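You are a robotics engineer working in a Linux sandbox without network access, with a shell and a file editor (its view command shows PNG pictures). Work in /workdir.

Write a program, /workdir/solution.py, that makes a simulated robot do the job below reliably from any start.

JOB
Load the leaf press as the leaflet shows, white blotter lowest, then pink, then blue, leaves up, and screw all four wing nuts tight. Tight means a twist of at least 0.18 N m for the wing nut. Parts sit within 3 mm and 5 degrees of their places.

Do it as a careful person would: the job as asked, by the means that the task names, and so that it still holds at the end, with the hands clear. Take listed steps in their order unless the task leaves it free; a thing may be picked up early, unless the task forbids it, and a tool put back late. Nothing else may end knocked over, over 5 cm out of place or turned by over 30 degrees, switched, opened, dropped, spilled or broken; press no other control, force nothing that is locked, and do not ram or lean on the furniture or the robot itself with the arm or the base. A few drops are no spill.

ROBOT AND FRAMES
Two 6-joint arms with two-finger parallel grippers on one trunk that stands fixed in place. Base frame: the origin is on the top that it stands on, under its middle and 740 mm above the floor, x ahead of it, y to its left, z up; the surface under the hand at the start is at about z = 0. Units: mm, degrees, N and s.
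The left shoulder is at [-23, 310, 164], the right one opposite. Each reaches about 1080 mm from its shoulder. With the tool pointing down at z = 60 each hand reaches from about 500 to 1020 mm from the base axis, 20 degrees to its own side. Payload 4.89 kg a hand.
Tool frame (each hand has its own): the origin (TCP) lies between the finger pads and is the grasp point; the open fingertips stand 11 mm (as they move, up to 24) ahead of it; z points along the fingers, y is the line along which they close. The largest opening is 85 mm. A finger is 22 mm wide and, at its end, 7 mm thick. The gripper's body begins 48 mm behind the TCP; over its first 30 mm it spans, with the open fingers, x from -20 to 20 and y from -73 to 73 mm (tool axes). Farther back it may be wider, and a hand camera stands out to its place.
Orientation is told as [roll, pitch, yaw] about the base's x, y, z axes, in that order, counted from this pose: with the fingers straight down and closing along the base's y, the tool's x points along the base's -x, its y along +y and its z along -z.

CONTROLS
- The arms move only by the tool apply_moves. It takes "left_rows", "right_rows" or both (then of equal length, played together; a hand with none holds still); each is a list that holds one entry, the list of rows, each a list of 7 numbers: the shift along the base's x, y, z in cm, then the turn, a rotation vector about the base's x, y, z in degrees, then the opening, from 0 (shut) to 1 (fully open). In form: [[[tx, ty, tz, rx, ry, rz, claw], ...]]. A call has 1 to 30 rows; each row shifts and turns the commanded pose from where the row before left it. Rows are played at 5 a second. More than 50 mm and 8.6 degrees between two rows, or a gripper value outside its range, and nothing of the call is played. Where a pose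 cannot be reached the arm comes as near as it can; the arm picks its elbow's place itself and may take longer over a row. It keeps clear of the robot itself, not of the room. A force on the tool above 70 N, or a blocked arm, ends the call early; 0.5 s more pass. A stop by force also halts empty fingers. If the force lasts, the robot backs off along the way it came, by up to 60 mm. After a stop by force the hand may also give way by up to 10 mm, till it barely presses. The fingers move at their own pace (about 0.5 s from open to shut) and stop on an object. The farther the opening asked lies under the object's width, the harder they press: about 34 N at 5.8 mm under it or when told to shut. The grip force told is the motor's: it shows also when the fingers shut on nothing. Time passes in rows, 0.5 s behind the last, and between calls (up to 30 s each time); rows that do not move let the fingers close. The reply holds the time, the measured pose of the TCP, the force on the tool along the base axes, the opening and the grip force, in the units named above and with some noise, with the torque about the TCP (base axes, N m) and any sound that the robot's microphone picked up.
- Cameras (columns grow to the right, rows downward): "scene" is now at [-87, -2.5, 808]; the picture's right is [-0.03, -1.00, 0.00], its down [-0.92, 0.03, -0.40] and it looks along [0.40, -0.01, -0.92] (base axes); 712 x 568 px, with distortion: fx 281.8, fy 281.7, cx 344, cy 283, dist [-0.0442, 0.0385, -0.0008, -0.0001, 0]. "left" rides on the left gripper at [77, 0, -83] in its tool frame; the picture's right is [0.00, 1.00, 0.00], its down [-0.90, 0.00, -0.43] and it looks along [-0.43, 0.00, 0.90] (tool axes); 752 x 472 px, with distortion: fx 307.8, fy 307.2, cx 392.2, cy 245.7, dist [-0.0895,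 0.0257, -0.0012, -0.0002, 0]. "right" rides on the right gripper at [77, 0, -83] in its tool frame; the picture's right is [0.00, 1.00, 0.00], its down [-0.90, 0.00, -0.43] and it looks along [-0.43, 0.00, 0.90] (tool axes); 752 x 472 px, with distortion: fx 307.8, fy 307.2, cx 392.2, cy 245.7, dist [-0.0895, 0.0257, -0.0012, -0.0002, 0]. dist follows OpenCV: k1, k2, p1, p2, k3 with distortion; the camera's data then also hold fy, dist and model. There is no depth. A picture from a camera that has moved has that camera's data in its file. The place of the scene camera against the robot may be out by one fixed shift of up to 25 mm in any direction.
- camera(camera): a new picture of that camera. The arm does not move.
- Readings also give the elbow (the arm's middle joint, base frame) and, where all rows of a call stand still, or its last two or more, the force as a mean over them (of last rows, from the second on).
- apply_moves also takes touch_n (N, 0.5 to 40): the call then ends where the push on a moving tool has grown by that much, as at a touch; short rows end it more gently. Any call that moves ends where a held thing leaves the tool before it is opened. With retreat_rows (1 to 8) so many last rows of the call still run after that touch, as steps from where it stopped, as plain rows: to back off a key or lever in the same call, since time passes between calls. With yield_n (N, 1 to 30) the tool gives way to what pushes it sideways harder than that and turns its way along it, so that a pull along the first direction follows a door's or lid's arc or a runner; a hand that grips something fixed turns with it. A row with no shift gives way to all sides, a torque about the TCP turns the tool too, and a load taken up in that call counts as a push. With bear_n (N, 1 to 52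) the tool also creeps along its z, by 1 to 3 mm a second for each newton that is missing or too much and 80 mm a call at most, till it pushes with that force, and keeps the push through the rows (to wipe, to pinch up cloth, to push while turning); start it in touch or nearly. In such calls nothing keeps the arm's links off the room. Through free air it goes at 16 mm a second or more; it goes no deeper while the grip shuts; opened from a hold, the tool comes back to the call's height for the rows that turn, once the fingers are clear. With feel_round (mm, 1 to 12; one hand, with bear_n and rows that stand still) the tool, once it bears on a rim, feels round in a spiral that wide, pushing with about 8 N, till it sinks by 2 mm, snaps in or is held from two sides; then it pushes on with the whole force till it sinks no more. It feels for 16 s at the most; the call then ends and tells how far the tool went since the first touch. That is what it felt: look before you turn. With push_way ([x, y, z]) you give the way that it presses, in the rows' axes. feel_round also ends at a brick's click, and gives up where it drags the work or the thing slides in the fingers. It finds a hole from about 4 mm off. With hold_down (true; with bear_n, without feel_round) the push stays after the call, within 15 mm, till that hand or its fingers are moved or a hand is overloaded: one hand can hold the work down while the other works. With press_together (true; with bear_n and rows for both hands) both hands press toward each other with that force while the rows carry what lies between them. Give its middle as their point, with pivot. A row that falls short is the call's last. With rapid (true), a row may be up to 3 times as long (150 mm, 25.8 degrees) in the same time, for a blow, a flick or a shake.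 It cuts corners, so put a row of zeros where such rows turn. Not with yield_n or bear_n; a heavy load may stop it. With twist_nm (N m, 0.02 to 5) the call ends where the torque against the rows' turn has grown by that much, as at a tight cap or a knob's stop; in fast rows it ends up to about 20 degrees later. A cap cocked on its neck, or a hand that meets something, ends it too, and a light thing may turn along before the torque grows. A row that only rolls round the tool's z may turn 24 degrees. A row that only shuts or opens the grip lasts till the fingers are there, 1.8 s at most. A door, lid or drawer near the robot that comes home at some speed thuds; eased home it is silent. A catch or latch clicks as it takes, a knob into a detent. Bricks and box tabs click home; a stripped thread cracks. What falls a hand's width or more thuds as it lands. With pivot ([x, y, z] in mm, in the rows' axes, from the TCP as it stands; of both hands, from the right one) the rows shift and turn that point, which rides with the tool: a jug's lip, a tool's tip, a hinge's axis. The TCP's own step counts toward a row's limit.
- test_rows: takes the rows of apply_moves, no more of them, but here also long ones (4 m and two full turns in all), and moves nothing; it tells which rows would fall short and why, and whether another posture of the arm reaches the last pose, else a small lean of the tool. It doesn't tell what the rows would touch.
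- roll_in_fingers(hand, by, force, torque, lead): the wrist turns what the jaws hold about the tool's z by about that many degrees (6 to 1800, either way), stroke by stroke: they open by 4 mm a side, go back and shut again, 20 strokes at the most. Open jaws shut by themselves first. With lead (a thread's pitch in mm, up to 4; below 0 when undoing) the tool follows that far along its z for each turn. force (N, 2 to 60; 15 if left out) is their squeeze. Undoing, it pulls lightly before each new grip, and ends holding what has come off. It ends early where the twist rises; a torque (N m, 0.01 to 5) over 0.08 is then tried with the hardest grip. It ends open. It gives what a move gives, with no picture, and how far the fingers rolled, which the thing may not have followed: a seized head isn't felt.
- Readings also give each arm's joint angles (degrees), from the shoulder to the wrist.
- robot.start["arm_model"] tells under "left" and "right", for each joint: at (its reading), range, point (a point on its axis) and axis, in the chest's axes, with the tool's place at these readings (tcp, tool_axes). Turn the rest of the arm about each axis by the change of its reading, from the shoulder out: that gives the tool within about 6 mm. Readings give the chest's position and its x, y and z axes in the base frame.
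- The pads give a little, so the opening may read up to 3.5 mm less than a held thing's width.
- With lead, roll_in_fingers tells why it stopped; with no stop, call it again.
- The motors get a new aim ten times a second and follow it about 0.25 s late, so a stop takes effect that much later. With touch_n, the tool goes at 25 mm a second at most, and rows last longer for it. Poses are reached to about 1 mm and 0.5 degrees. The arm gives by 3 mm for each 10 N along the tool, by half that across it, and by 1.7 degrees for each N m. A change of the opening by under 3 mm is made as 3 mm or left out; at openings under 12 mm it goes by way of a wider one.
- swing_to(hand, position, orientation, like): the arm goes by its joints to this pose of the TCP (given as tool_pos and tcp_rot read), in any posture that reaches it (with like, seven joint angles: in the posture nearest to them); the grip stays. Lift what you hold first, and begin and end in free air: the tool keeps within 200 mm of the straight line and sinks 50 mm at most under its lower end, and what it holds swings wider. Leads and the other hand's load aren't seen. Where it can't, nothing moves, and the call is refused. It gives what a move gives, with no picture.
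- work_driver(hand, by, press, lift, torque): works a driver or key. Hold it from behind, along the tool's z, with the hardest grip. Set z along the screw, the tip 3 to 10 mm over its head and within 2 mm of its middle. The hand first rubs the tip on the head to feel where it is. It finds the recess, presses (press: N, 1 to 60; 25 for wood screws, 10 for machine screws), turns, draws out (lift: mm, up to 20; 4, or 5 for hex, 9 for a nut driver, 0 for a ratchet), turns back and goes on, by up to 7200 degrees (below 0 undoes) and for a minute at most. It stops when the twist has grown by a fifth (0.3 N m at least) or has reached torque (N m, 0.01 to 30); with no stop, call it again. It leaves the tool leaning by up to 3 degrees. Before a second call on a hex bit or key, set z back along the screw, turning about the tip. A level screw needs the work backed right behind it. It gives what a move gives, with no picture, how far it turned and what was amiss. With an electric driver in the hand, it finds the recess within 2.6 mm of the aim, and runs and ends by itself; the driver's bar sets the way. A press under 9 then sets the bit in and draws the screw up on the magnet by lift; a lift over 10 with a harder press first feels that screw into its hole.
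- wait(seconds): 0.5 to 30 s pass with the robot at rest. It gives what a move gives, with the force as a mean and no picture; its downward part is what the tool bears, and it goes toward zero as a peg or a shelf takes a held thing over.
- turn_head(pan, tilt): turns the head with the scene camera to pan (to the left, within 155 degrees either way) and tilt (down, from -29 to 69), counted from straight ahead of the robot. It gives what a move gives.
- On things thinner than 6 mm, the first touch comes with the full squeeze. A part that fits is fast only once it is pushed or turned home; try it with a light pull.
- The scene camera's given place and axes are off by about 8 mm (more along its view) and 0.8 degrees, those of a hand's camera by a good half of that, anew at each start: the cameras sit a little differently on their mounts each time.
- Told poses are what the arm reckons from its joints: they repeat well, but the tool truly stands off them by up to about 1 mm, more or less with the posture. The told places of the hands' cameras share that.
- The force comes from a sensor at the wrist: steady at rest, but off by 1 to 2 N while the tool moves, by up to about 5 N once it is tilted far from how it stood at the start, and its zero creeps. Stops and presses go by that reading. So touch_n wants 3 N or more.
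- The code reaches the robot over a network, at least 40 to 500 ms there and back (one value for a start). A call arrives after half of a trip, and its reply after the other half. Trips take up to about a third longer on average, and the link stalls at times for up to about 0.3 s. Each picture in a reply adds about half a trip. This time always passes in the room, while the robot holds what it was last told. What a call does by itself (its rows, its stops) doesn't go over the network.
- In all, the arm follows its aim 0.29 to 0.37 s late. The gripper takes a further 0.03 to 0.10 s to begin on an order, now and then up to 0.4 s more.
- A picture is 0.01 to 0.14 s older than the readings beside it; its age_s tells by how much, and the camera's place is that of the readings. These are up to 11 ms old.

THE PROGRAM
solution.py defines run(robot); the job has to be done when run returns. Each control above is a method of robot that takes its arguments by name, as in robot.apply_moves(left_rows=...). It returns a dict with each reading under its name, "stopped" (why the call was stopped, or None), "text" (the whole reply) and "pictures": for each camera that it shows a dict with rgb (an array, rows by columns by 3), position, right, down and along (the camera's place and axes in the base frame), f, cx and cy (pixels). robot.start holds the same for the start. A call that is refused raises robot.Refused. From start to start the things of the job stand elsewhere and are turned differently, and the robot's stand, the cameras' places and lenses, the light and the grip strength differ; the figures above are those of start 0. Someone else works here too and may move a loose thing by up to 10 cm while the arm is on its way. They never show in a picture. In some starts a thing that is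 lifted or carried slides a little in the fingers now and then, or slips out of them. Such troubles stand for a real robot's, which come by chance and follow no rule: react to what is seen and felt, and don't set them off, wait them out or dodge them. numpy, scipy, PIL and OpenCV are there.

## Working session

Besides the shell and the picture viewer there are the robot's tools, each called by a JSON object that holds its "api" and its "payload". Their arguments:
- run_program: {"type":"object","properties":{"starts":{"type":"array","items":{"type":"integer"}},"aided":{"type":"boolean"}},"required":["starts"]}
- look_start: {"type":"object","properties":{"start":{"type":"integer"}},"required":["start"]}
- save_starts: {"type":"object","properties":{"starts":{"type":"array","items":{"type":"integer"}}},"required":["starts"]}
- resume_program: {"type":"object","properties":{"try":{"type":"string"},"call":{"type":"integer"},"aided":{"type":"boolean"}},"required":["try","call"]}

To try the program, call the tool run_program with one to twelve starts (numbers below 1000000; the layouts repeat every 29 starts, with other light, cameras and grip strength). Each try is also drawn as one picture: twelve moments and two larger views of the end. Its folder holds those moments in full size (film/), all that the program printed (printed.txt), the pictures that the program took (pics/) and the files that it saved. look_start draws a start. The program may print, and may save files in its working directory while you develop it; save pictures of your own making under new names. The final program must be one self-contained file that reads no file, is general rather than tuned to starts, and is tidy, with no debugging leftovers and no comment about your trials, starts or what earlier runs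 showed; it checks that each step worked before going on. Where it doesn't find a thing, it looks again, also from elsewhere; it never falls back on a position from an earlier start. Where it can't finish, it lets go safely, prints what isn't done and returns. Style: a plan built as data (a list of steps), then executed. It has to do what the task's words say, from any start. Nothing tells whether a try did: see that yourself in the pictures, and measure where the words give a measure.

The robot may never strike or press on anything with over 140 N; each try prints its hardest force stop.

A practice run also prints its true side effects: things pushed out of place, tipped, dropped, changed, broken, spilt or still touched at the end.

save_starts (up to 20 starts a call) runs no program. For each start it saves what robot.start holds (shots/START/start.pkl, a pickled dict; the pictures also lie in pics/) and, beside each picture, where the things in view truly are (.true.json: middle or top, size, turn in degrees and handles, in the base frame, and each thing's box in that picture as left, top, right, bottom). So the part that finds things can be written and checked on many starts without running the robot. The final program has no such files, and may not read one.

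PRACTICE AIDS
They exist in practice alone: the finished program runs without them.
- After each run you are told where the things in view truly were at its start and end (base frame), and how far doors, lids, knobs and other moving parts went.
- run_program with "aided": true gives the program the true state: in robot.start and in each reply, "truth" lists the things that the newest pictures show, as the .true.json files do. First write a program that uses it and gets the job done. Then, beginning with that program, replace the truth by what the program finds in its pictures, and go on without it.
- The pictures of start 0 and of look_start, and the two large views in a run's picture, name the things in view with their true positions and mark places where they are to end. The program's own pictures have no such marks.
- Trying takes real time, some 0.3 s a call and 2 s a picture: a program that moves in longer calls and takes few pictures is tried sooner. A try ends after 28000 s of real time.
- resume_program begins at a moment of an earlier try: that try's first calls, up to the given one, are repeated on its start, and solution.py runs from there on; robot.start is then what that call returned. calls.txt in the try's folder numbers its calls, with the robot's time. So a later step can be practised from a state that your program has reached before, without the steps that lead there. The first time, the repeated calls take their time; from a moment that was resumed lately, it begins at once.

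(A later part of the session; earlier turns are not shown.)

```bash
cd /workdir; cat src/70_skills*
```

```text
# ------------------------------------------------------------------------------------ skills

ATTEMPTS = 24           # at one step of the plan
TOUCH, DRAG_PUSH, FIRM = 3.5, 6.0, 12.0     # N
GIVE = 0.35             # mm by which the arm gives way to each N that it bears down with
SEARCH = [(0, 0), (0, 0), *circle(1.0, 0, 6)[[0, 3, 1, 4, 2, 5], :2], *circle(1.9, 0, 6)[[0, 3, 1, 4, 2, 5], 1::-1]]
NUT_SEAT = 58.0         # the height of the washers' tops


@dataclass(frozen=True)
class Turning:
    """How a nut is turned.  The push keeps the light press from spinning on the table."""
    push: float             # N
    twist: float            # N m; the stroke ends at this
    pace: float             # degrees in a row
    angle: float            # of a stroke


RUNNING, TIGHTENING = Turning(10.0, 0.14, 15.0, 180.0), Turning(28.0, 0.42, 3.0, 84.0)


class Worker:
    """Carries out the steps of the plan."""

    def __init__(self, robot, wanted):
        self.rig, self.bench = Rig(robot), Bench()
        self.planner, self.scout = Planner(self.rig, self.bench), Scout(self.rig, self.bench)
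        self.wanted = wanted        # how many parts there are of each kind
        self.overview = []          # pictures of the whole table
        self.shaken = False         # something has happened that may have shifted the press

    def lower(self, arm, height, step, touch):
        """Lower the tool to a height in short rows, unless it meets something; tells how much is left."""
        goal = shift(z=height - arm.pose[2, 3]) @ arm.pose
        stopped = self.rig.play(arm, straight(arm.pose, goal, step), rest=1, touch_n=touch)
        if stopped: log('touch', (arm.pose[:3, 3] - goal[:3, 3]).round(2), arm.force)
        if not stopped and gap(arm.pose, goal)[0] > 2.5:
            why_short(self.rig, arm, goal)
            raise OutOfReach(f"the {arm.name} hand fell short")
        return arm.pose[2, 3] - height

    def rise(self, arm, height, step=5.0):
        self.rig.follow(arm, straight(arm.pose, shift(z=height) @ arm.pose, step), rest=0)

    def grip(self, arm, opening):
        self.rig.play(arm, [], opening, rest=1)

    @contextmanager
    def trying(self, arm, pose):
        """If what is done meanwhile fails, the planner is to keep the hand from that pose."""
        try:
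            yield
        except Trouble:
            if not arm.has_lost():
                self.planner.refused.append((arm, pose))
            raise

    # -- getting to know the table

    def find_press(self):
        self.overview = self.scout.sweep(*next(self.scout.sweeps))
        self.scout.find_press(self.overview)

    def calibrate_cameras(self):
        """Find where each hand's camera truly sits, from views of the press base and from its height as felt."""
        bench, scout = self.bench, self.scout
        for arm in sorted(self.rig.arms, key=lambda arm: arm.parking is not None):
            if not arm.calibrated:
                sightings = scout.sight_press(arm)
                scout.calibrate(arm, sightings, BASE_TOP, 1.0)
                height = self.feel_press(arm)
                scout.calibrate(arm, sightings, *((BASE_TOP, 0.5) if height is None else (height, 0.02)))
                arm.calibrated = True
                log('eye', arm.name, *[v.round(2) for v in between(np.eye(4), arm.eye)], desc(BASE, bench.press.pose))

    def find_parts(self):
        for picture in self.overview:
            self.bench.chart(picture)
        self.scout.take_stock(self.overview, self.wanted)
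        log('found', {kind.name: self.bench.count(kind) - n for kind, n in self.wanted.items() if self.bench.count(kind) != n})

    def feel_press(self, arm):
        """The height of the press base's top as the fingertips feel it, or None if the hand has no room there."""
        opening, boxes = 12.0, self.bench.boxes()
        poses = [self.bench.press.pose @ shift(x, y, BASE_TOP + 3 + tip_reach(opening)) @ pointing(yaw)
                 for x, y in ((0, 0), (0, 34), (0, -34), (84, 26), (84, -26), (-84, 26), (-84, -26)) for yaw in (0, 180)]
        costs = [self.planner.room_cost(arm, [shift(z=2) @ pose], opening, boxes, SAFE_GUARD) for pose in poses]
        if min(costs) == np.inf:
            return None
        pose = poses[np.argmin(np.ceil(np.divide(costs, 10)))]
        with self.trying(arm, pose):
            self.rig.travel(arm, shift(z=12) @ pose, opening)
        if self.lower(arm, pose[2, 3], 5, 4) > 1.5 or self.lower(arm, pose[2, 3] - 8, 0.6, 4) < 1.5:
            raise Trouble("the press base is not at the height that the pictures show")
        height = arm.pose[2, 3] - tip_reach(arm.opening)
        log('felt', height, arm.force, arm.opening)
        self.rise(arm, 10)
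        return height

    # -- taking a part

    def choose(self, step, parts):
        """The first of these parts that a hand can take, and its next move; or None."""
        for _ in range(1 + bool(self.planner.refused)):
            for part in parts:
                while move := self.planner.next_move(part, step.seats()):
                    log('move', desc(part.kind, part.pose), move.hold.arm.name, move.hold.lean, move.hold.grounded, move.stops, part.kind.grips.index(move.hold.grip))
                    if self.gets_to(move.hold.arm, [part.pose @ move.hold.tool], move.hold.opening):
                        return part, move
                    log('vetoed')
            self.planner.refused.clear()
        return None

    def drag_free(self, step, parts):
        """Set the shut fingers on one of the parts, and drag it into the open; tells whether that could be tried."""
        rig = self.rig
        for part in [part for part in parts if part.strayed or not part.stands()]:
            while drag := self.planner.drag(part, step.seats()):
                arm, pose, way = drag
                log('DRAG', desc(part.kind, part.pose), arm.name, way)
                if self.gets_to(arm, [shift(z=20) @ pose, shift(*way) @ pose], 0):
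                    self.bench.lose(part)
                    self.shaken = True
                    rig.cross(arm, shift(z=20) @ pose, 0, 1)
                    self.lower(arm, pose[2, 3] - 8, 2, TOUCH)
                    rig.play(arm, [arm.pose] * 3 + straight(arm.pose, shift(*way) @ arm.pose, 5),
                             bear_n=DRAG_PUSH, touch_n=3 * DRAG_PUSH)
                    self.rise(arm, 20)
                    return True
        return False

    def next_to_take(self, step):
        """A part for the step and its next move, or None if one had to be dragged free.  Strays go first."""
        parts = self.bench.at_hand(step.kind)
        for group in ([part for part in parts if part.strayed], [part for part in parts if not part.strayed]):
            choice = self.choose(step, group) if group else None
            if choice or self.drag_free(step, group):
                return choice
        for part in parts:
            self.bench.lose(part)
        raise Trouble(f"no {step.kind.name} was found that a hand can take")

    def gets_to(self, arm, poses, opening):
        """Make room for a hand, and ask the robot whether it can get to each of these poses."""
        with suppress(OutOfReach), self.trying(arm, poses[0]):
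            self.rig.make_room(arm, poses, opening)
            for pose in poses:
                self.rig.way(arm, pose, opening)
            return True
        return False

    def measured(self, part, hold, pictures):
        """Measure the part in the pictures; gives the hold for where it really lies, if there is one."""
        result = self.scout.refit(part, pictures)
        log('seen', len(pictures), desc(part.kind, result.pose), 'q %.2f s %.2f c %.2f' % (result.quality, result.shown, result.colour))
        if result.trust(0.5) < 0.55:
            self.bench.lose(part)
            raise Trouble(f"the {part.kind.name} is not where it was")
        part.pose = result.pose
        return self.planner.shaped(part, hold, self.bench.boxes(part), lenience=1.0)

    def approach(self, part, move, seats):
        """Bring the open hand over a part, looking at it on the way and from there; gives the move as it then is."""
        hold, arm, scout = move.hold, move.hold.arm, self.scout
        opening, pose = hold.opening, part.pose @ hold.tool
        picture = (scout.aside(arm, pose, part, opening, ((60, 60), (0, 70)))
                   or next(scout.views(arm, part.middle(), 200), None))
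        if picture is None:
            raise OutOfReach(f"the {arm.name} camera has no view of the {part.kind.name}")
        if better := self.measured(part, hold, [picture]):
            pose = part.pose @ better.tool
        tips = apply(pose, fingertips(opening))[:, 2].min()
        self.rig.travel(arm, shift(z=max(part.outline()[:, 2].max() + 12, 30) - tips) @ pose, opening)
        hold = self.measured(part, hold, [picture, scout.snap(arm)])
        return hold and self.planner.next_move(part, seats, move.stops, [hold])

    def pinch(self, arm, opening):
        """Close the fingers to an opening, and farther while they press only lightly on something."""
        for asked in np.maximum(opening - np.array([0, 3, 6]), 0):
            self.grip(arm, asked)
            if not 1.5 < arm.squeeze < FIRM or asked == 0:
                break
            log('weak', arm.opening, arm.squeeze)

    def pick(self, part, hold):
        arm, width, pose = hold.arm, hold.width, part.pose @ hold.tool
        self.rig.settle(arm, shift(z=arm.pose[2, 3] - pose[2, 3]) @ pose)
        if self.lower(arm, pose[2, 3] + 2 * hold.grounded, 4, 5) > 2:
            raise Trouble(f"the fingers met something beside the {part.kind.name}")
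        if hold.grounded:
            self.rig.play(arm, straight(arm.pose, shift(z=pose[2, 3] - 1.7 - arm.pose[2, 3]) @ arm.pose, 1), touch_n=20)
        self.shaken |= hold.grip.rough
        self.pinch(arm, width - part.kind.pinch)
        log('gripped', arm.opening, arm.squeeze, arm.force, (arm.pose[:3, 3] - pose[:3, 3]).round(2), hold.grounded)
        if arm.squeeze < FIRM / 2 or not 1.2 < arm.opening < (hold.opening - 4 if hold.grip.rough else width + 1.5):
            self.grip(arm, hold.opening)
            self.bench.lose(part)
            raise Trouble(f"the fingers did not close on the {part.kind.name}")
        arm.held = Part(part.kind, centred(inverse(arm.pose) @ part.pose, hold.grip), min(arm.opening, width), arm.pose)
        self.bench.loose.remove(part)
        self.rise(arm, 16, 4)

    # -- putting it down

    def let_go(self, arm):
        part, arm.held = arm.held, None
        self.grip(arm, part.width + RELEASE_OPENING)
        closing = arm.pose[:3, 1]
        away = unit(Z - closing[2] * closing) * (12 + 50 * abs(closing[2]))     # a finger may be under the part
        self.rig.follow(arm, straight(arm.pose, shift(*away) @ arm.pose, 4), rest=0)

    def release_pose(self, arm, target):
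        """Where the hand can let go of what it holds, as that sits in it now, to leave it at a target."""
        part, boxes = arm.held, self.bench.boxes()
        pose = target @ inverse(part.pose)
        drop = self.planner.release(part.width, pose, boxes)
        if drop > 10 or self.planner.room_cost(arm, [shift(z=drop + 2) @ pose], part.width + 2, boxes) == np.inf:
            raise OutOfReach(f"the {part.kind.name} cannot be put there as it sits in the hand")
        return shift(z=drop or -1.5) @ pose

    def set_down(self, arm, target):
        rig, part = self.rig, arm.held
        rig.travel(arm, shift(z=16) @ self.release_pose(arm, target))
        self.scout.measure_held(arm, self.scout.snap(arm))
        pose = self.release_pose(arm, target)
        rig.settle(arm, shift(z=16) @ pose)
        height = pose[2, 3]
        if self.lower(arm, height, 1.2, 4) > 4:
            self.lower(arm, height, 0.8, 6)
        self.bench.loose.append(Part(part.kind, part.kind.settled(target), strayed=True))
        self.let_go(arm)

    def line_up(self, arm, seat, offset):
        """Bring the held part over its seat, a little above its first rim; gives the tool's pose at the seat."""
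        rig, bench, scout, part = self.rig, self.bench, self.scout, arm.held

        def goal():
            return shift(*offset) @ bench.press.pose @ seat @ inverse(part.pose)

        def look():
            side = 108 if part.kind.size[1] > 40 else 60
            return scout.aside(arm, goal(), bench.press, arm.asked, ((0, side), (40, side), (-30, side)))
        picture = look()
        if picture is not None and not scout.measure_press([picture], part):
            scout.find_press_again()
            picture = look()
        if picture is None:
            raise OutOfReach(f"the {arm.name} camera has no view of the press")
        scout.measure_held(arm, picture)
        self.release_pose(arm, bench.press.pose @ seat)
        over = shift(z=part.kind.rims[0] + 9 - seat[2, 3])
        rig.travel(arm, over @ goal())
        second = scout.snap(arm)
        scout.measure_held(arm, second, refine=part.kind is NUT)
        scout.measure_press([picture, second], part)
        self.release_pose(arm, bench.press.pose @ seat)
        rig.settle(arm, over @ goal())
        if part.kind.size[0] < 20:
            rig.trim(arm, goal(), part.pose[:3, 3])
        log('lined', *between(over @ goal() @ part.pose, arm.pose @ part.pose))
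        return goal()

    def sink(self, arm, seat, pose):
        """Lower the held part past its rims, slowly there, and to its seat; tells whether it got there."""
        part, level = arm.held, pose[2, 3] - seat[2, 3]
        drop = self.planner.release(part.width, pose, self.bench.boxes())
        for rim in [rim for rim in part.kind.rims if rim > seat[2, 3] + drop + 3]:
            if self.lower(arm, level + rim + 4, 3, TOUCH) > 1.6 or self.lower(arm, level + rim - 3.5, 0.6, TOUCH) > 1.6:
                break
            if part.kind is not STOP and self.scout.measure_held(arm, self.scout.snap(arm), refine=False):
                return False
        else:
            self.lower(arm, pose[2, 3] + (drop or -3), 1.2, TOUCH)
        left = arm.pose[2, 3] - pose[2, 3] - drop
        log('sunk', '%.1f drop %.1f' % (left, drop))
        if part.kind is STOP and left > part.kind.slack:       # it stands on the base, which tells how it sits in the hand
            part.pose = inverse(arm.pose) @ shift(z=level + BASE_TOP - arm.pose[2, 3]) @ arm.pose @ part.pose
        return left <= part.kind.slack

    def insert(self, arm, seat):
        kind = arm.held.kind
        for offset in SEARCH:
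            pose = self.line_up(arm, seat, offset)
            if self.sink(arm, seat, pose):
                self.let_go(arm)
                self.rise(arm, 40, 20)
                return
            self.rise(arm, pose[2, 3] + kind.rims[0] + 6 - seat[2, 3] - arm.pose[2, 3])
        raise Trouble(f"the {kind.name} does not go in")

    def inspect(self, arm, kind, seat):
        """Look whether a part that was let go sits in its seat; if it does not seem to, look where else it is."""
        bench, part = self.bench, Part(kind, self.bench.press.pose @ seat)
        result = fit([self.scout.snap(arm)], kind.look(seat), part.pose, (2, 2, 3, 2, 2, 2))
        log('placed', desc(kind, inverse(bench.press.pose) @ result.pose), 'q %.2f s %.2f c %.2f' % (result.quality, result.shown, result.colour))
        if result.trust() < 0.55 or not sits(kind, result.pose, part.pose):
            if self.scout.search_round(kind, part.middle()):
                return
        bench.built.append(Part(kind, seat))

    def adopt(self, step):
        """Count a loose part that has come to lie in the step's seat as built in."""
        bench = self.bench
        for part, seat in itertools.product(bench.of_kind(step.kind), step.seats()):
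            if sits(step.kind, part.pose, bench.press.pose @ seat):
                bench.loose.remove(part)
                bench.built.append(Part(step.kind, seat))
                log('adopted')
                return

    def place(self, step):
        """Bring a part of the step's kind into its seat, by way of the table where one grasp cannot do it."""
        bench, kind = self.bench, step.kind
        for _ in range(8):
            if not step.is_built(bench) and (kind in bench.missed or not bench.of_kind(kind)):
                self.scout.search(kind, bench.missed.pop(kind, None))
            if self.shaken:
                self.shaken = False
                self.scout.find_press_again()
            if not step.is_built(bench):
                self.adopt(step)
            if step.is_built(bench):
                return
            if not (choice := self.next_to_take(step)):
                continue
            part, move = choice
            arm = move.hold.arm
            with self.trying(arm, part.pose @ move.hold.tool):
                move = self.approach(part, move, step.seats())
                if not move:
                    log('reconsider')
                    continue
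                self.pick(part, move.hold)
            with self.trying(arm, (np.eye(4) if move.stops else bench.press.pose) @ move.target @ move.hold.carrying):
                (self.set_down if move.stops else self.insert)(arm, move.target)
            if not move.stops:
                self.inspect(arm, kind, move.target)
        raise Trouble(f"the {kind.name} does not stay in its seat")

    # -- the nuts

    def look_at_nut(self, arm, nut):
        """Measure the press and a nut on it; a nut that is gone from its stud is struck off."""
        bench, scout = self.bench, self.scout
        picture = scout.snap(arm)
        if not scout.measure_press([picture]):
            scout.find_press_again()
        elif scout.measure_nut(nut, picture, 0.5):
            return
        views = scout.views(arm, apply(bench.press.pose, nut.middle()), 170, 3)
        if not any(scout.measure_nut(nut, view, 0.1) for view in views):
            bench.built.remove(nut)
            bench.lose(nut.moved(bench.press.pose))
            raise Trouble("the wing nut is not on its stud")

    def go_to_nut(self, nut, angle, higher=0.0):
        """Bring an open hand round the wings of a nut; gives the hand, its pose and the angle that it can turn."""
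        arm, pose, angle = self.planner.stroke(nut, angle)
        if max(np.divide(gap(arm.pose, pose), (22, 20))) > 1 or abs(arm.asked - CLEAR_OF_WINGS) > 1:
            with self.trying(arm, pose):
                self.rig.travel(arm, shift(z=higher) @ pose, CLEAR_OF_WINGS)
        return arm, pose, angle

    def stroke(self, nut, turning, look):
        """Pinch a nut's wings and turn it, bearing down; tells how far it went before it resisted, or None."""
        rig = self.rig
        if look:
            self.look_at_nut(self.go_to_nut(nut, turning.angle, 16)[0], nut)
        arm, pose, angle = self.go_to_nut(nut, turning.angle)
        rig.settle(arm, pose)
        self.grip(arm, 0)
        if abs(arm.opening - WING_THICKNESS) > 1.8:
            self.grip(arm, CLEAR_OF_WINGS)
            raise Trouble("the fingers did not find the wings of the nut")
        rig.play(arm, [], rest=2, bear_n=turning.push)
        before = arm.joints[5]
        stopped = rig.play(arm, rolled(arm.pose, angle, turning.pace), rest=1, bear_n=turning.push, twist_nm=turning.twist)
        turned = abs(arm.joints[5] - before)
        log('stroke', '%.0f/%.0f' % (turned, angle), 'tip %.1f' % (arm.pose[2, 3] - tip_reach(arm.opening) - self.bench.press.pose[2, 3]), arm.opening, arm.force, arm.torque[2], bool(stopped), self.rig.reply.get('sound') or '')
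        nut.pose = shift(z=-PITCH * turned / 360) @ nut.pose @ turn(-Z * turned)
        if arm.force[2] > 2:
            rig.play(arm, [shift(z=GIVE * arm.force[2]) @ arm.pose])
        self.grip(arm, CLEAR_OF_WINGS)
        if stopped and "torque" in stopped:
            return turned
        if turned > 170:
            rig.follow(arm, rolled(arm.pose, -turned))
        return None

    def run_down(self, step):
        """Put a nut on its stud and turn it until it meets the washer."""
        self.place(step)
        nut = self.bench.built_at(NUT, step.place)
        resisted = None
        for count in range(30):
            resisted = self.stroke(nut, RUNNING, look=count % 4 == 0 or resisted is not None)
            if resisted is not None and nut.pose[2, 3] < NUT_SEAT + 1.5:
                return
        raise Trouble("the wing nut does not run down")

    def tighten(self, step):
        """Turn a nut that has been run down until a fresh stroke hardly moves it."""
        nut = self.bench.built_at(NUT, step.place)
        if nut is None:
            self.run_down(step)
            nut = self.bench.built_at(NUT, step.place)
        for _ in range(8):
            resisted = self.stroke(nut, TIGHTENING, look=True)
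            if resisted is not None and resisted < 30:
                return
        raise Trouble("the wing nut does not come tight")

    # -- when something has gone wrong

    def put_aside(self, arm):
        """Set what the hand holds down again, on the bare table or where it came from, leaning as it was taken."""
        bench, part = self.bench, arm.held.moved(arm.held.origin)
        points, middle = part.outline(), part.middle()
        back = shift(z=(bench.floor(points, bench.boxes()) - points[:, 2]).max()) @ part.pose
        level = inverse(flat(*middle[:2], points[:, 2].min(), yaw_of(part.pose))) @ part.pose
        targets = [pose @ level for spot in bench.clear_spots(part.kind, middle)
                   for pose in sorted(spot, key=lambda pose: gap(pose @ level, part.pose)[1])]
        for target in [back, *targets] if part.kind.large else [*targets, back]:
            with suppress(OutOfReach):
                return self.set_down(arm, target)
        with suppress(OutOfReach):
            self.rig.travel(arm, shift(z=20) @ arm.held.origin)
        with suppress(OutOfReach):
            self.lower(arm, arm.pose[2, 3] - arm.held.moved(arm.pose).outline()[:, 2].min(), 1.2, TOUCH)
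        bench.lose(arm.held.moved(arm.pose))
        self.let_go(arm)

    def recover(self):
        """Get the hands empty and clear of the table."""
        self.shaken = bool(self.bench.built)
        for arm in self.rig.arms:
            if arm.has_lost():
                self.bench.lose(arm.held.moved(arm.pose))
                arm.held = None
            self.rig.disengage(arm)
        for arm in self.rig.arms:
            if arm.held:
                self.put_aside(arm)

    def withdraw(self):
        for arm in self.rig.arms:
            self.rig.park(arm, arm.parking or PARK_PANS[0])

    def persist(self, action):
        """Do something, and after a mishap try it again; tells whether it was done."""
        for attempt in range(ATTEMPTS):
            try:
                if attempt:
                    self.recover()
                action(self)
                return True
            except (Trouble, self.rig.robot.Refused) as trouble:
                print(f"Trying again: {trouble}")
                log('TROUBLE', trouble)
        return False


def sits(kind, pose, seat):
    """Whether a part that is seen in a pose is in its seat."""
    off = inverse(seat) @ pose
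    return (np.hypot(*(off @ kind.middle)[:2, 3]) < 3 and abs(off[2, 3]) < 4 and tilt_of(off) < (4 if kind.large else 9)
            and (kind.round or abs(yaw_of(off)) < (16 if kind is NUT else 4)))
```

```bash
cd /workdir; cat src/00_head.py src/20_motion.py
```

```text
"""Load the leaf press as the leaflet shows and screw its four wing nuts tight.

The job is the list PLAN at the end of this file.  Above it stand, in this order: geometry, the
arms' kinematics and clearance, motion, vision, and the skills that the plan's steps use.
Lengths are in mm and angles in degrees; a pose is a 4 x 4 matrix in the robot's base frame.
"""
import copy
import itertools
from collections import Counter
from contextlib import contextmanager, suppress
from dataclasses import dataclass, field, replace

import cv2
import numpy as np
from scipy import ndimage
from scipy.optimize import least_squares
from scipy.spatial.transform import Rotation


class Trouble(Exception):
    """Something did not work; the step may be tried again."""


# ---------------------------------------------------------------------------------- geometry

X, Y, Z = np.eye(3)
FINGERS_DOWN = np.diag([-1.0, 1.0, -1.0, 1.0])


def shift(x=0.0, y=0.0, z=0.0):
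    pose = np.eye(4)
    pose[:3, 3] = x, y, z
    return pose


def turn(vector):
    """The pose that turns by a rotation vector."""
    pose = np.eye(4)
    pose[:3, :3] = Rotation.from_rotvec(vector, degrees=True).as_matrix()
    return pose


def nudge(step):
    """The pose of a shift (three numbers) and a rotation vector (three more)."""
    return shift(*step[:3]) @ turn(step[3:6])


def flat(x, y, z, yaw):
    return shift(x, y, z) @ turn(Z * yaw)


def pointing(yaw, lean=0.0):
    """Tool axes that lean about the closing line; a lean over 0 has the camera on the upper side."""
    return turn(Z * yaw) @ turn(Y * lean) @ FINGERS_DOWN


def inverse(pose):
    return np.linalg.inv(pose)


def apply(pose, points):
    return np.asarray(points, float) @ pose[:3, :3].T + pose[:3, 3]


def between(start, end):
    """The shift and the rotation vector, in base axes, that lead from one pose to another."""
    spin = Rotation.from_matrix(end[:3, :3] @ start[:3, :3].T).as_rotvec(degrees=True)
    return end[:3, 3] - start[:3, 3], spin


def gap(start, end):
    """Distance and angle between two poses."""
    return tuple(np.linalg.norm(part) for part in between(start, end))


def yaw_of(pose):
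    return np.degrees(np.arctan2(pose[1, 0], pose[0, 0]))


def tilt_of(pose):
    return np.degrees(np.arccos(np.clip(pose[2, 2], -1, 1)))


def wrap(angle, period=360.0):
    return (angle + period / 2) % period - period / 2


def nearest_half_turn(pose, like):
    return min((pose @ turn(Z * half) for half in (0, 180)), key=lambda turned: gap(turned, like)[1])


def unit(vectors):
    return vectors / np.maximum(np.linalg.norm(vectors, axis=-1, keepdims=True), 1e-9)


def segment_distance(points, starts, ends):
    """Distances from points (..., n, 3) to segments (..., m, 3), as (..., n, m)."""
    along = (ends - starts)[..., None, :, :]
    offset = points[..., :, None, :] - starts[..., None, :, :]
    share = (offset * along).sum(-1) / np.maximum((along * along).sum(-1), 1e-9)
    return np.linalg.norm(offset - np.clip(share, 0, 1)[..., None] * along, axis=-1)


def box_distance(points, boxes):
    """Signed distance from points (..., 3) to the nearest of the boxes (middle pose, size)."""
    nearest = np.full(points.shape[:-1], 1e3)
    for middle, size in boxes:
        out = np.abs((points - middle[:3, 3]) @ middle[:3, :3]) - np.asarray(size) / 2
        nearest = np.minimum(nearest, np.linalg.norm(np.maximum(out, 0), axis=-1) + np.minimum(out.max(-1), 0))
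    return nearest


# ------------------------------------------------------------------------------------ motion

ROW_SHIFT, ROW_TURN, ROW_ROLL, CALL_ROWS = 42.0, 8.0, 22.0, 30
PARK_PANS = (100, 135, 165, 70)


class OutOfReach(Trouble):
    """The arm cannot get to a pose."""


def straight(start, end, step=ROW_SHIFT, angle=ROW_TURN):
    """Poses from one pose (left out) to another."""
    move, spin = between(start, end)
    count = int(max(1, np.ceil(np.linalg.norm(move) / step), np.ceil(np.linalg.norm(spin) / angle)))
    poses = []
    for share in np.arange(1, count + 1) / count:
        pose = turn(spin * share) @ start
        pose[:3, 3] = start[:3, 3] + move * share
        poses.append(pose)
    return poses


def thinned(start, poses, step=ROW_SHIFT, angle=ROW_TURN):
    """The fewest of these closely spaced poses that keep each row within its limits."""
    kept = [start]
    for pose, following in zip(poses, poses[1:]):
        distance, degrees = gap(kept[-1], following)
        if distance > step or degrees > angle:
            kept.append(pose)
    return kept[1:] + list(poses[-1:])


def rolled(start, angle, step=ROW_ROLL):
    """Poses that roll the tool about its own axis; with the fingers down, an angle over 0 is clockwise."""
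    return [start @ turn(Z * part) for part in np.linspace(0, angle, int(np.ceil(abs(angle) / step)) + 1)[1:]]


def rows_of(start, poses, opening):
    claw = float(np.clip(opening / FULL_OPENING, 0, 1))
    steps = [between(a, b) for a, b in zip([start] + poses, poses)]
    return [[*map(float, move / 10), *map(float, spin), claw] for move, spin in steps]


class Rig:
    """The robot: moves its arms along clear ways and takes its pictures."""

    def __init__(self, robot):
        self.robot = robot
        self.arms = [Arm(name, robot.start) for name in ("left", "right")]
        self.reply = robot.start

    def other(self, arm):
        return self.arms[arm is self.arms[0]]

    def note(self, reply):
        self.reply = reply
        for arm in self.arms:
            arm.read(reply)
        return reply["stopped"]

    def play(self, arm, poses, opening=None, rest=0, **options):
        """Play poses as rows, then rest for some; tells why the robot stopped early, or None."""
        arm.asked = arm.asked if opening is None else opening
        poses = list(poses) or [arm.pose]
        rows = rows_of(arm.pose, poses + poses[-1:] * rest, arm.asked)
        for first in range(0, len(rows), CALL_ROWS):
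            stopped = self.note(self.robot.apply_moves(
                **{arm.name + "_rows": [rows[first:first + CALL_ROWS]]}, **options))
            if stopped and 'as was asked' not in stopped: log('stopped:', stopped[:120], arm.opening, arm.squeeze)
            if arm.has_lost():
                raise Trouble(f"the {arm.held.kind.name} slipped out of the {arm.name} hand")
            if stopped:
                return stopped
        return None

    def follow(self, arm, poses, opening=None, rest=1, **options):
        """Play poses that should meet nothing."""
        stopped = self.play(arm, poses, opening, rest, **options)
        if not stopped and poses and 3 < gap(arm.pose, poses[-1])[0] < 12:    # it was still pressing at first
            stopped = self.play(arm, straight(arm.pose, poses[-1]), rest=1)
        if stopped:
            raise Trouble(f"the {arm.name} hand was {stopped}")
        distance, degrees = gap(arm.pose, poses[-1]) if poses else (0, 0)
        if distance > 3 or degrees > 2:
            why_short(self, arm, poses[-1])
            raise OutOfReach(f"the {arm.name} hand fell short")

    # -- finding ways

    def lifted(self, arm, pose, opening, load=None):
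        """The pose straight above from which the hand can travel over everything on the table."""
        points, radii = hand_balls(opening)
        lowest = (apply(pose, points)[:, 2] - radii).min()
        if load is not None:
            lowest = min(lowest, apply(pose, load)[:, 2].min())
        return shift(z=max(0.0, TRAVEL_FLOOR + 4 - lowest)) @ pose

    def routes(self, arm, start, end, opening):
        """Lists of closely spaced poses from one joint vector to another, clear of robot and room."""
        other, load = self.other(arm).capsules(self.other(arm).joints), arm.load()

        def room(joints):
            own, free, _ = arm.clearance(joints, opening, other, load=load)
            return own, free.min(1) - TRAVEL_FLOOR
        own, free = room(np.array([start, end]))
        needed = np.minimum(own - 1, 27), np.minimum(free - 1, 0)
        first, last = arm.to_course(start), arm.to_course(end)
        scale = np.array([700, 1, 1, 320, 320, 300])

        def attempt(corners):
            line = np.concatenate([np.linspace(a, b, int(np.linalg.norm((b - a) * scale) / 8) + 2)[1:]
                                   for a, b in zip(corners, corners[1:])])
            joints = arm.from_course(line)
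            if np.any(joints < arm.limits[:, 0] + 1) or np.any(joints > arm.limits[:, 1] - 1) or joints[:, 2].min() < 8:
                return None
            spaced = np.arange(0, len(joints), 2)
            for have, (at_start, at_end) in zip(room(joints[spaced]), needed):
                if np.any(have < min(at_start, at_end)):
                    return None
            return list(arm.chain(joints)[0])

        def detours():
            yield []
            for more, rise in sorted(itertools.product((0, 60, -60, 130, -130, 220), (0, 60, 140, 260)),
                                     key=lambda pair: abs(pair[0]) + pair[1]):
                reach = min(first[1], last[1]) + more
                yield [np.array([c[0], reach, c[2] + rise, *c[3:]]) for c in (first, last)]
            chance = np.random.default_rng(0)
            for attempt_number in range(150):
                shares = np.sort(chance.uniform(0, 1, 1 + attempt_number % 2))
                yield [first + share * (last - first) + chance.normal(0, 1, 6) * (0.25, 110, 0, 0.3, 0.3, 0.6)
                       + (0, 30, chance.uniform(0, 280), 0, 0, 0) for share in shares]
        return filter(None, (attempt([first, *vias, last]) for vias in detours()))

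    def agrees(self, arm, poses):
        """Ask the robot whether it can take a hand through these poses."""
        rows = rows_of(arm.pose, poses[::-len(poses) // CALL_ROWS][::-1], arm.asked)
        return "fall short" not in self.robot.test_rows(**{arm.name + "_rows": [rows]})["text"]

    def way(self, arm, pose, opening):
        """Poses that take a hand up, over and down again to a pose."""
        opening = max(opening, arm.opening)
        above = [self.lifted(arm, place, opening, arm.load()) for place in (arm.pose, pose)]
        start, end = map(arm.solve, above)
        goal = arm.solve(pose)
        if goal is None or arm.clearance(goal, opening, None)[1].min() < 0:
            end = None
        if start is None or gap(arm.pose, above[0])[0] < 1:
            start, above[0] = arm.joints, arm.pose
        for over in itertools.islice([] if end is None else self.routes(arm, start, end, opening), 4):
            poses = [arm.pose]
            for leg in (straight(arm.pose, above[0], 10), over, straight(above[1], pose, 10)):
                if any(gap(poses[-1], step)[0] > 0.5 or gap(poses[-1], step)[1] > 0.3 for step in leg):
                    poses += thinned(poses[-1], leg) + leg[-1:]
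            if self.agrees(arm, poses):
                return poses[1:-1]
        raise OutOfReach(f"there is no clear way for the {arm.name} hand")

    def travel(self, arm, pose, opening=None, rest=2):
        """Take the hand to a pose by way of the travelling height, with the other arm out of the way."""
        opening = arm.asked if opening is None else opening
        self.make_room(arm, [pose], opening)
        self.cross(arm, pose, opening, rest)

    def lift(self, arm):
        """Raise the hand to the travelling height."""
        above = self.lifted(arm, arm.pose, arm.opening, arm.load())
        if gap(arm.pose, above)[0] > 8:
            self.follow(arm, straight(arm.pose, above, 25), rest=0)

    def disengage(self, arm):
        """Raise the hand, and where the robot itself leaves it little room there, move it to where there is more."""
        with suppress(OutOfReach):
            self.lift(arm)
        other, above = self.other(arm), self.lifted(arm, arm.pose, arm.opening, arm.load())
        ranked = []
        for aside in [np.zeros(3), *circle(20, 0, 8), *circle(50, 0, 8), *circle(90, 20, 8)]:
            if (joints := arm.solve(shift(*aside) @ above)) is not None:
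                room = arm.clearance(joints, arm.opening, other.capsules(other.joints), load=arm.load())[0][0]
                ranked.append((np.linalg.norm(aside) / 5 - min(room, 15), shift(*aside) @ above))
        for _, pose in sorted(ranked, key=lambda entry: entry[0]):
            if gap(arm.pose, pose)[0] < 9:
                return
            if self.agrees(arm, straight(arm.pose, pose, 10)):
                arm.parking = None
                return self.follow(arm, straight(arm.pose, pose, 10), touch_n=8)

    def cross(self, arm, pose, opening, rest):
        if abs(opening - arm.asked) > 2:
            self.lift(arm)
        self.follow(arm, self.way(arm, pose, opening), opening, rest)

    def settle(self, arm, pose):
        """Mend what is left of a move.  The arm goes in steps of 1 mm and half a degree, so by whole steps."""
        for _ in range(3):
            move, spin = (size * np.rint(left / size) * (np.abs(left) > 0.62 * size)
                          for left, size in zip(between(arm.pose, pose), (1.0, 0.5)))
            if not move.any() and not spin.any():
                break
            goal = turn(spin) @ arm.pose
            goal[:3, 3] = arm.pose[:3, 3] + move
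            self.follow(arm, straight(arm.pose, goal, 10, 4))

    def trim(self, arm, pose, point):
        """Lean the hand a little, so that a point of the tool's frame lies right over its place in that pose."""
        now = apply(arm.pose, point)
        lever, miss = now - arm.pose[:3, 3], (apply(pose, point) - now) * (1, 1, 0)
        spin = np.clip(np.rint(2 * np.degrees(np.cross(lever, miss)) / (lever @ lever)) / 2, -1, 1) * (1, 1, 0)
        if spin.any():
            goal = turn(spin) @ arm.pose
            goal[:3, 3] = arm.pose[:3, 3]
            self.follow(arm, [goal])

    # -- keeping the idle arm out of the way

    @staticmethod
    def parked(arm, pan):
        return arm.from_course([np.radians(-pan), 300.0, 300.0, np.pi / 2, np.pi / 2, 0.0])

    def best_parking(self, arm, joints, opening, guard=GUARD):
        """The other arm's parking angle that leaves room for these joints, and that room."""
        other = self.other(arm)
        pans = sorted(PARK_PANS, key=lambda pan: pan != other.parking)
        if np.linalg.norm(arm.chain(joints)[0][:, :2, 3] - other.root[:2], axis=1).min() > 520:
            pans = pans[:1]
        rooms = [arm.clearance(joints, opening, other.capsules(self.parked(other, pan)), guard=guard)[0].min()
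                 for pan in pans]
        return next((pan, room) for pan, room in zip(pans, rooms) if room >= min(max(rooms), 50 - guard) - 3)

    def make_room(self, arm, poses, opening):
        """Park the other arm so that a hand can be lowered to each of these poses."""
        joints = [arm.solve(place) for pose in poses for place in (pose, self.lifted(arm, pose, opening))]
        if any(q is None for q in joints):
            raise OutOfReach(f"out of the {arm.name} hand's reach")
        self.park(self.other(arm), self.best_parking(arm, np.array(joints), opening)[0])
        arm.parking = None

    def park(self, arm, pan=PARK_PANS[0]):
        if arm.parking != pan:
            joints = self.parked(arm, pan)
            joints[5] = np.clip(arm.joints[5], -60, 60)
            self.cross(arm, arm.chain(joints)[0][0], arm.asked, 0)
            arm.parking = pan
```

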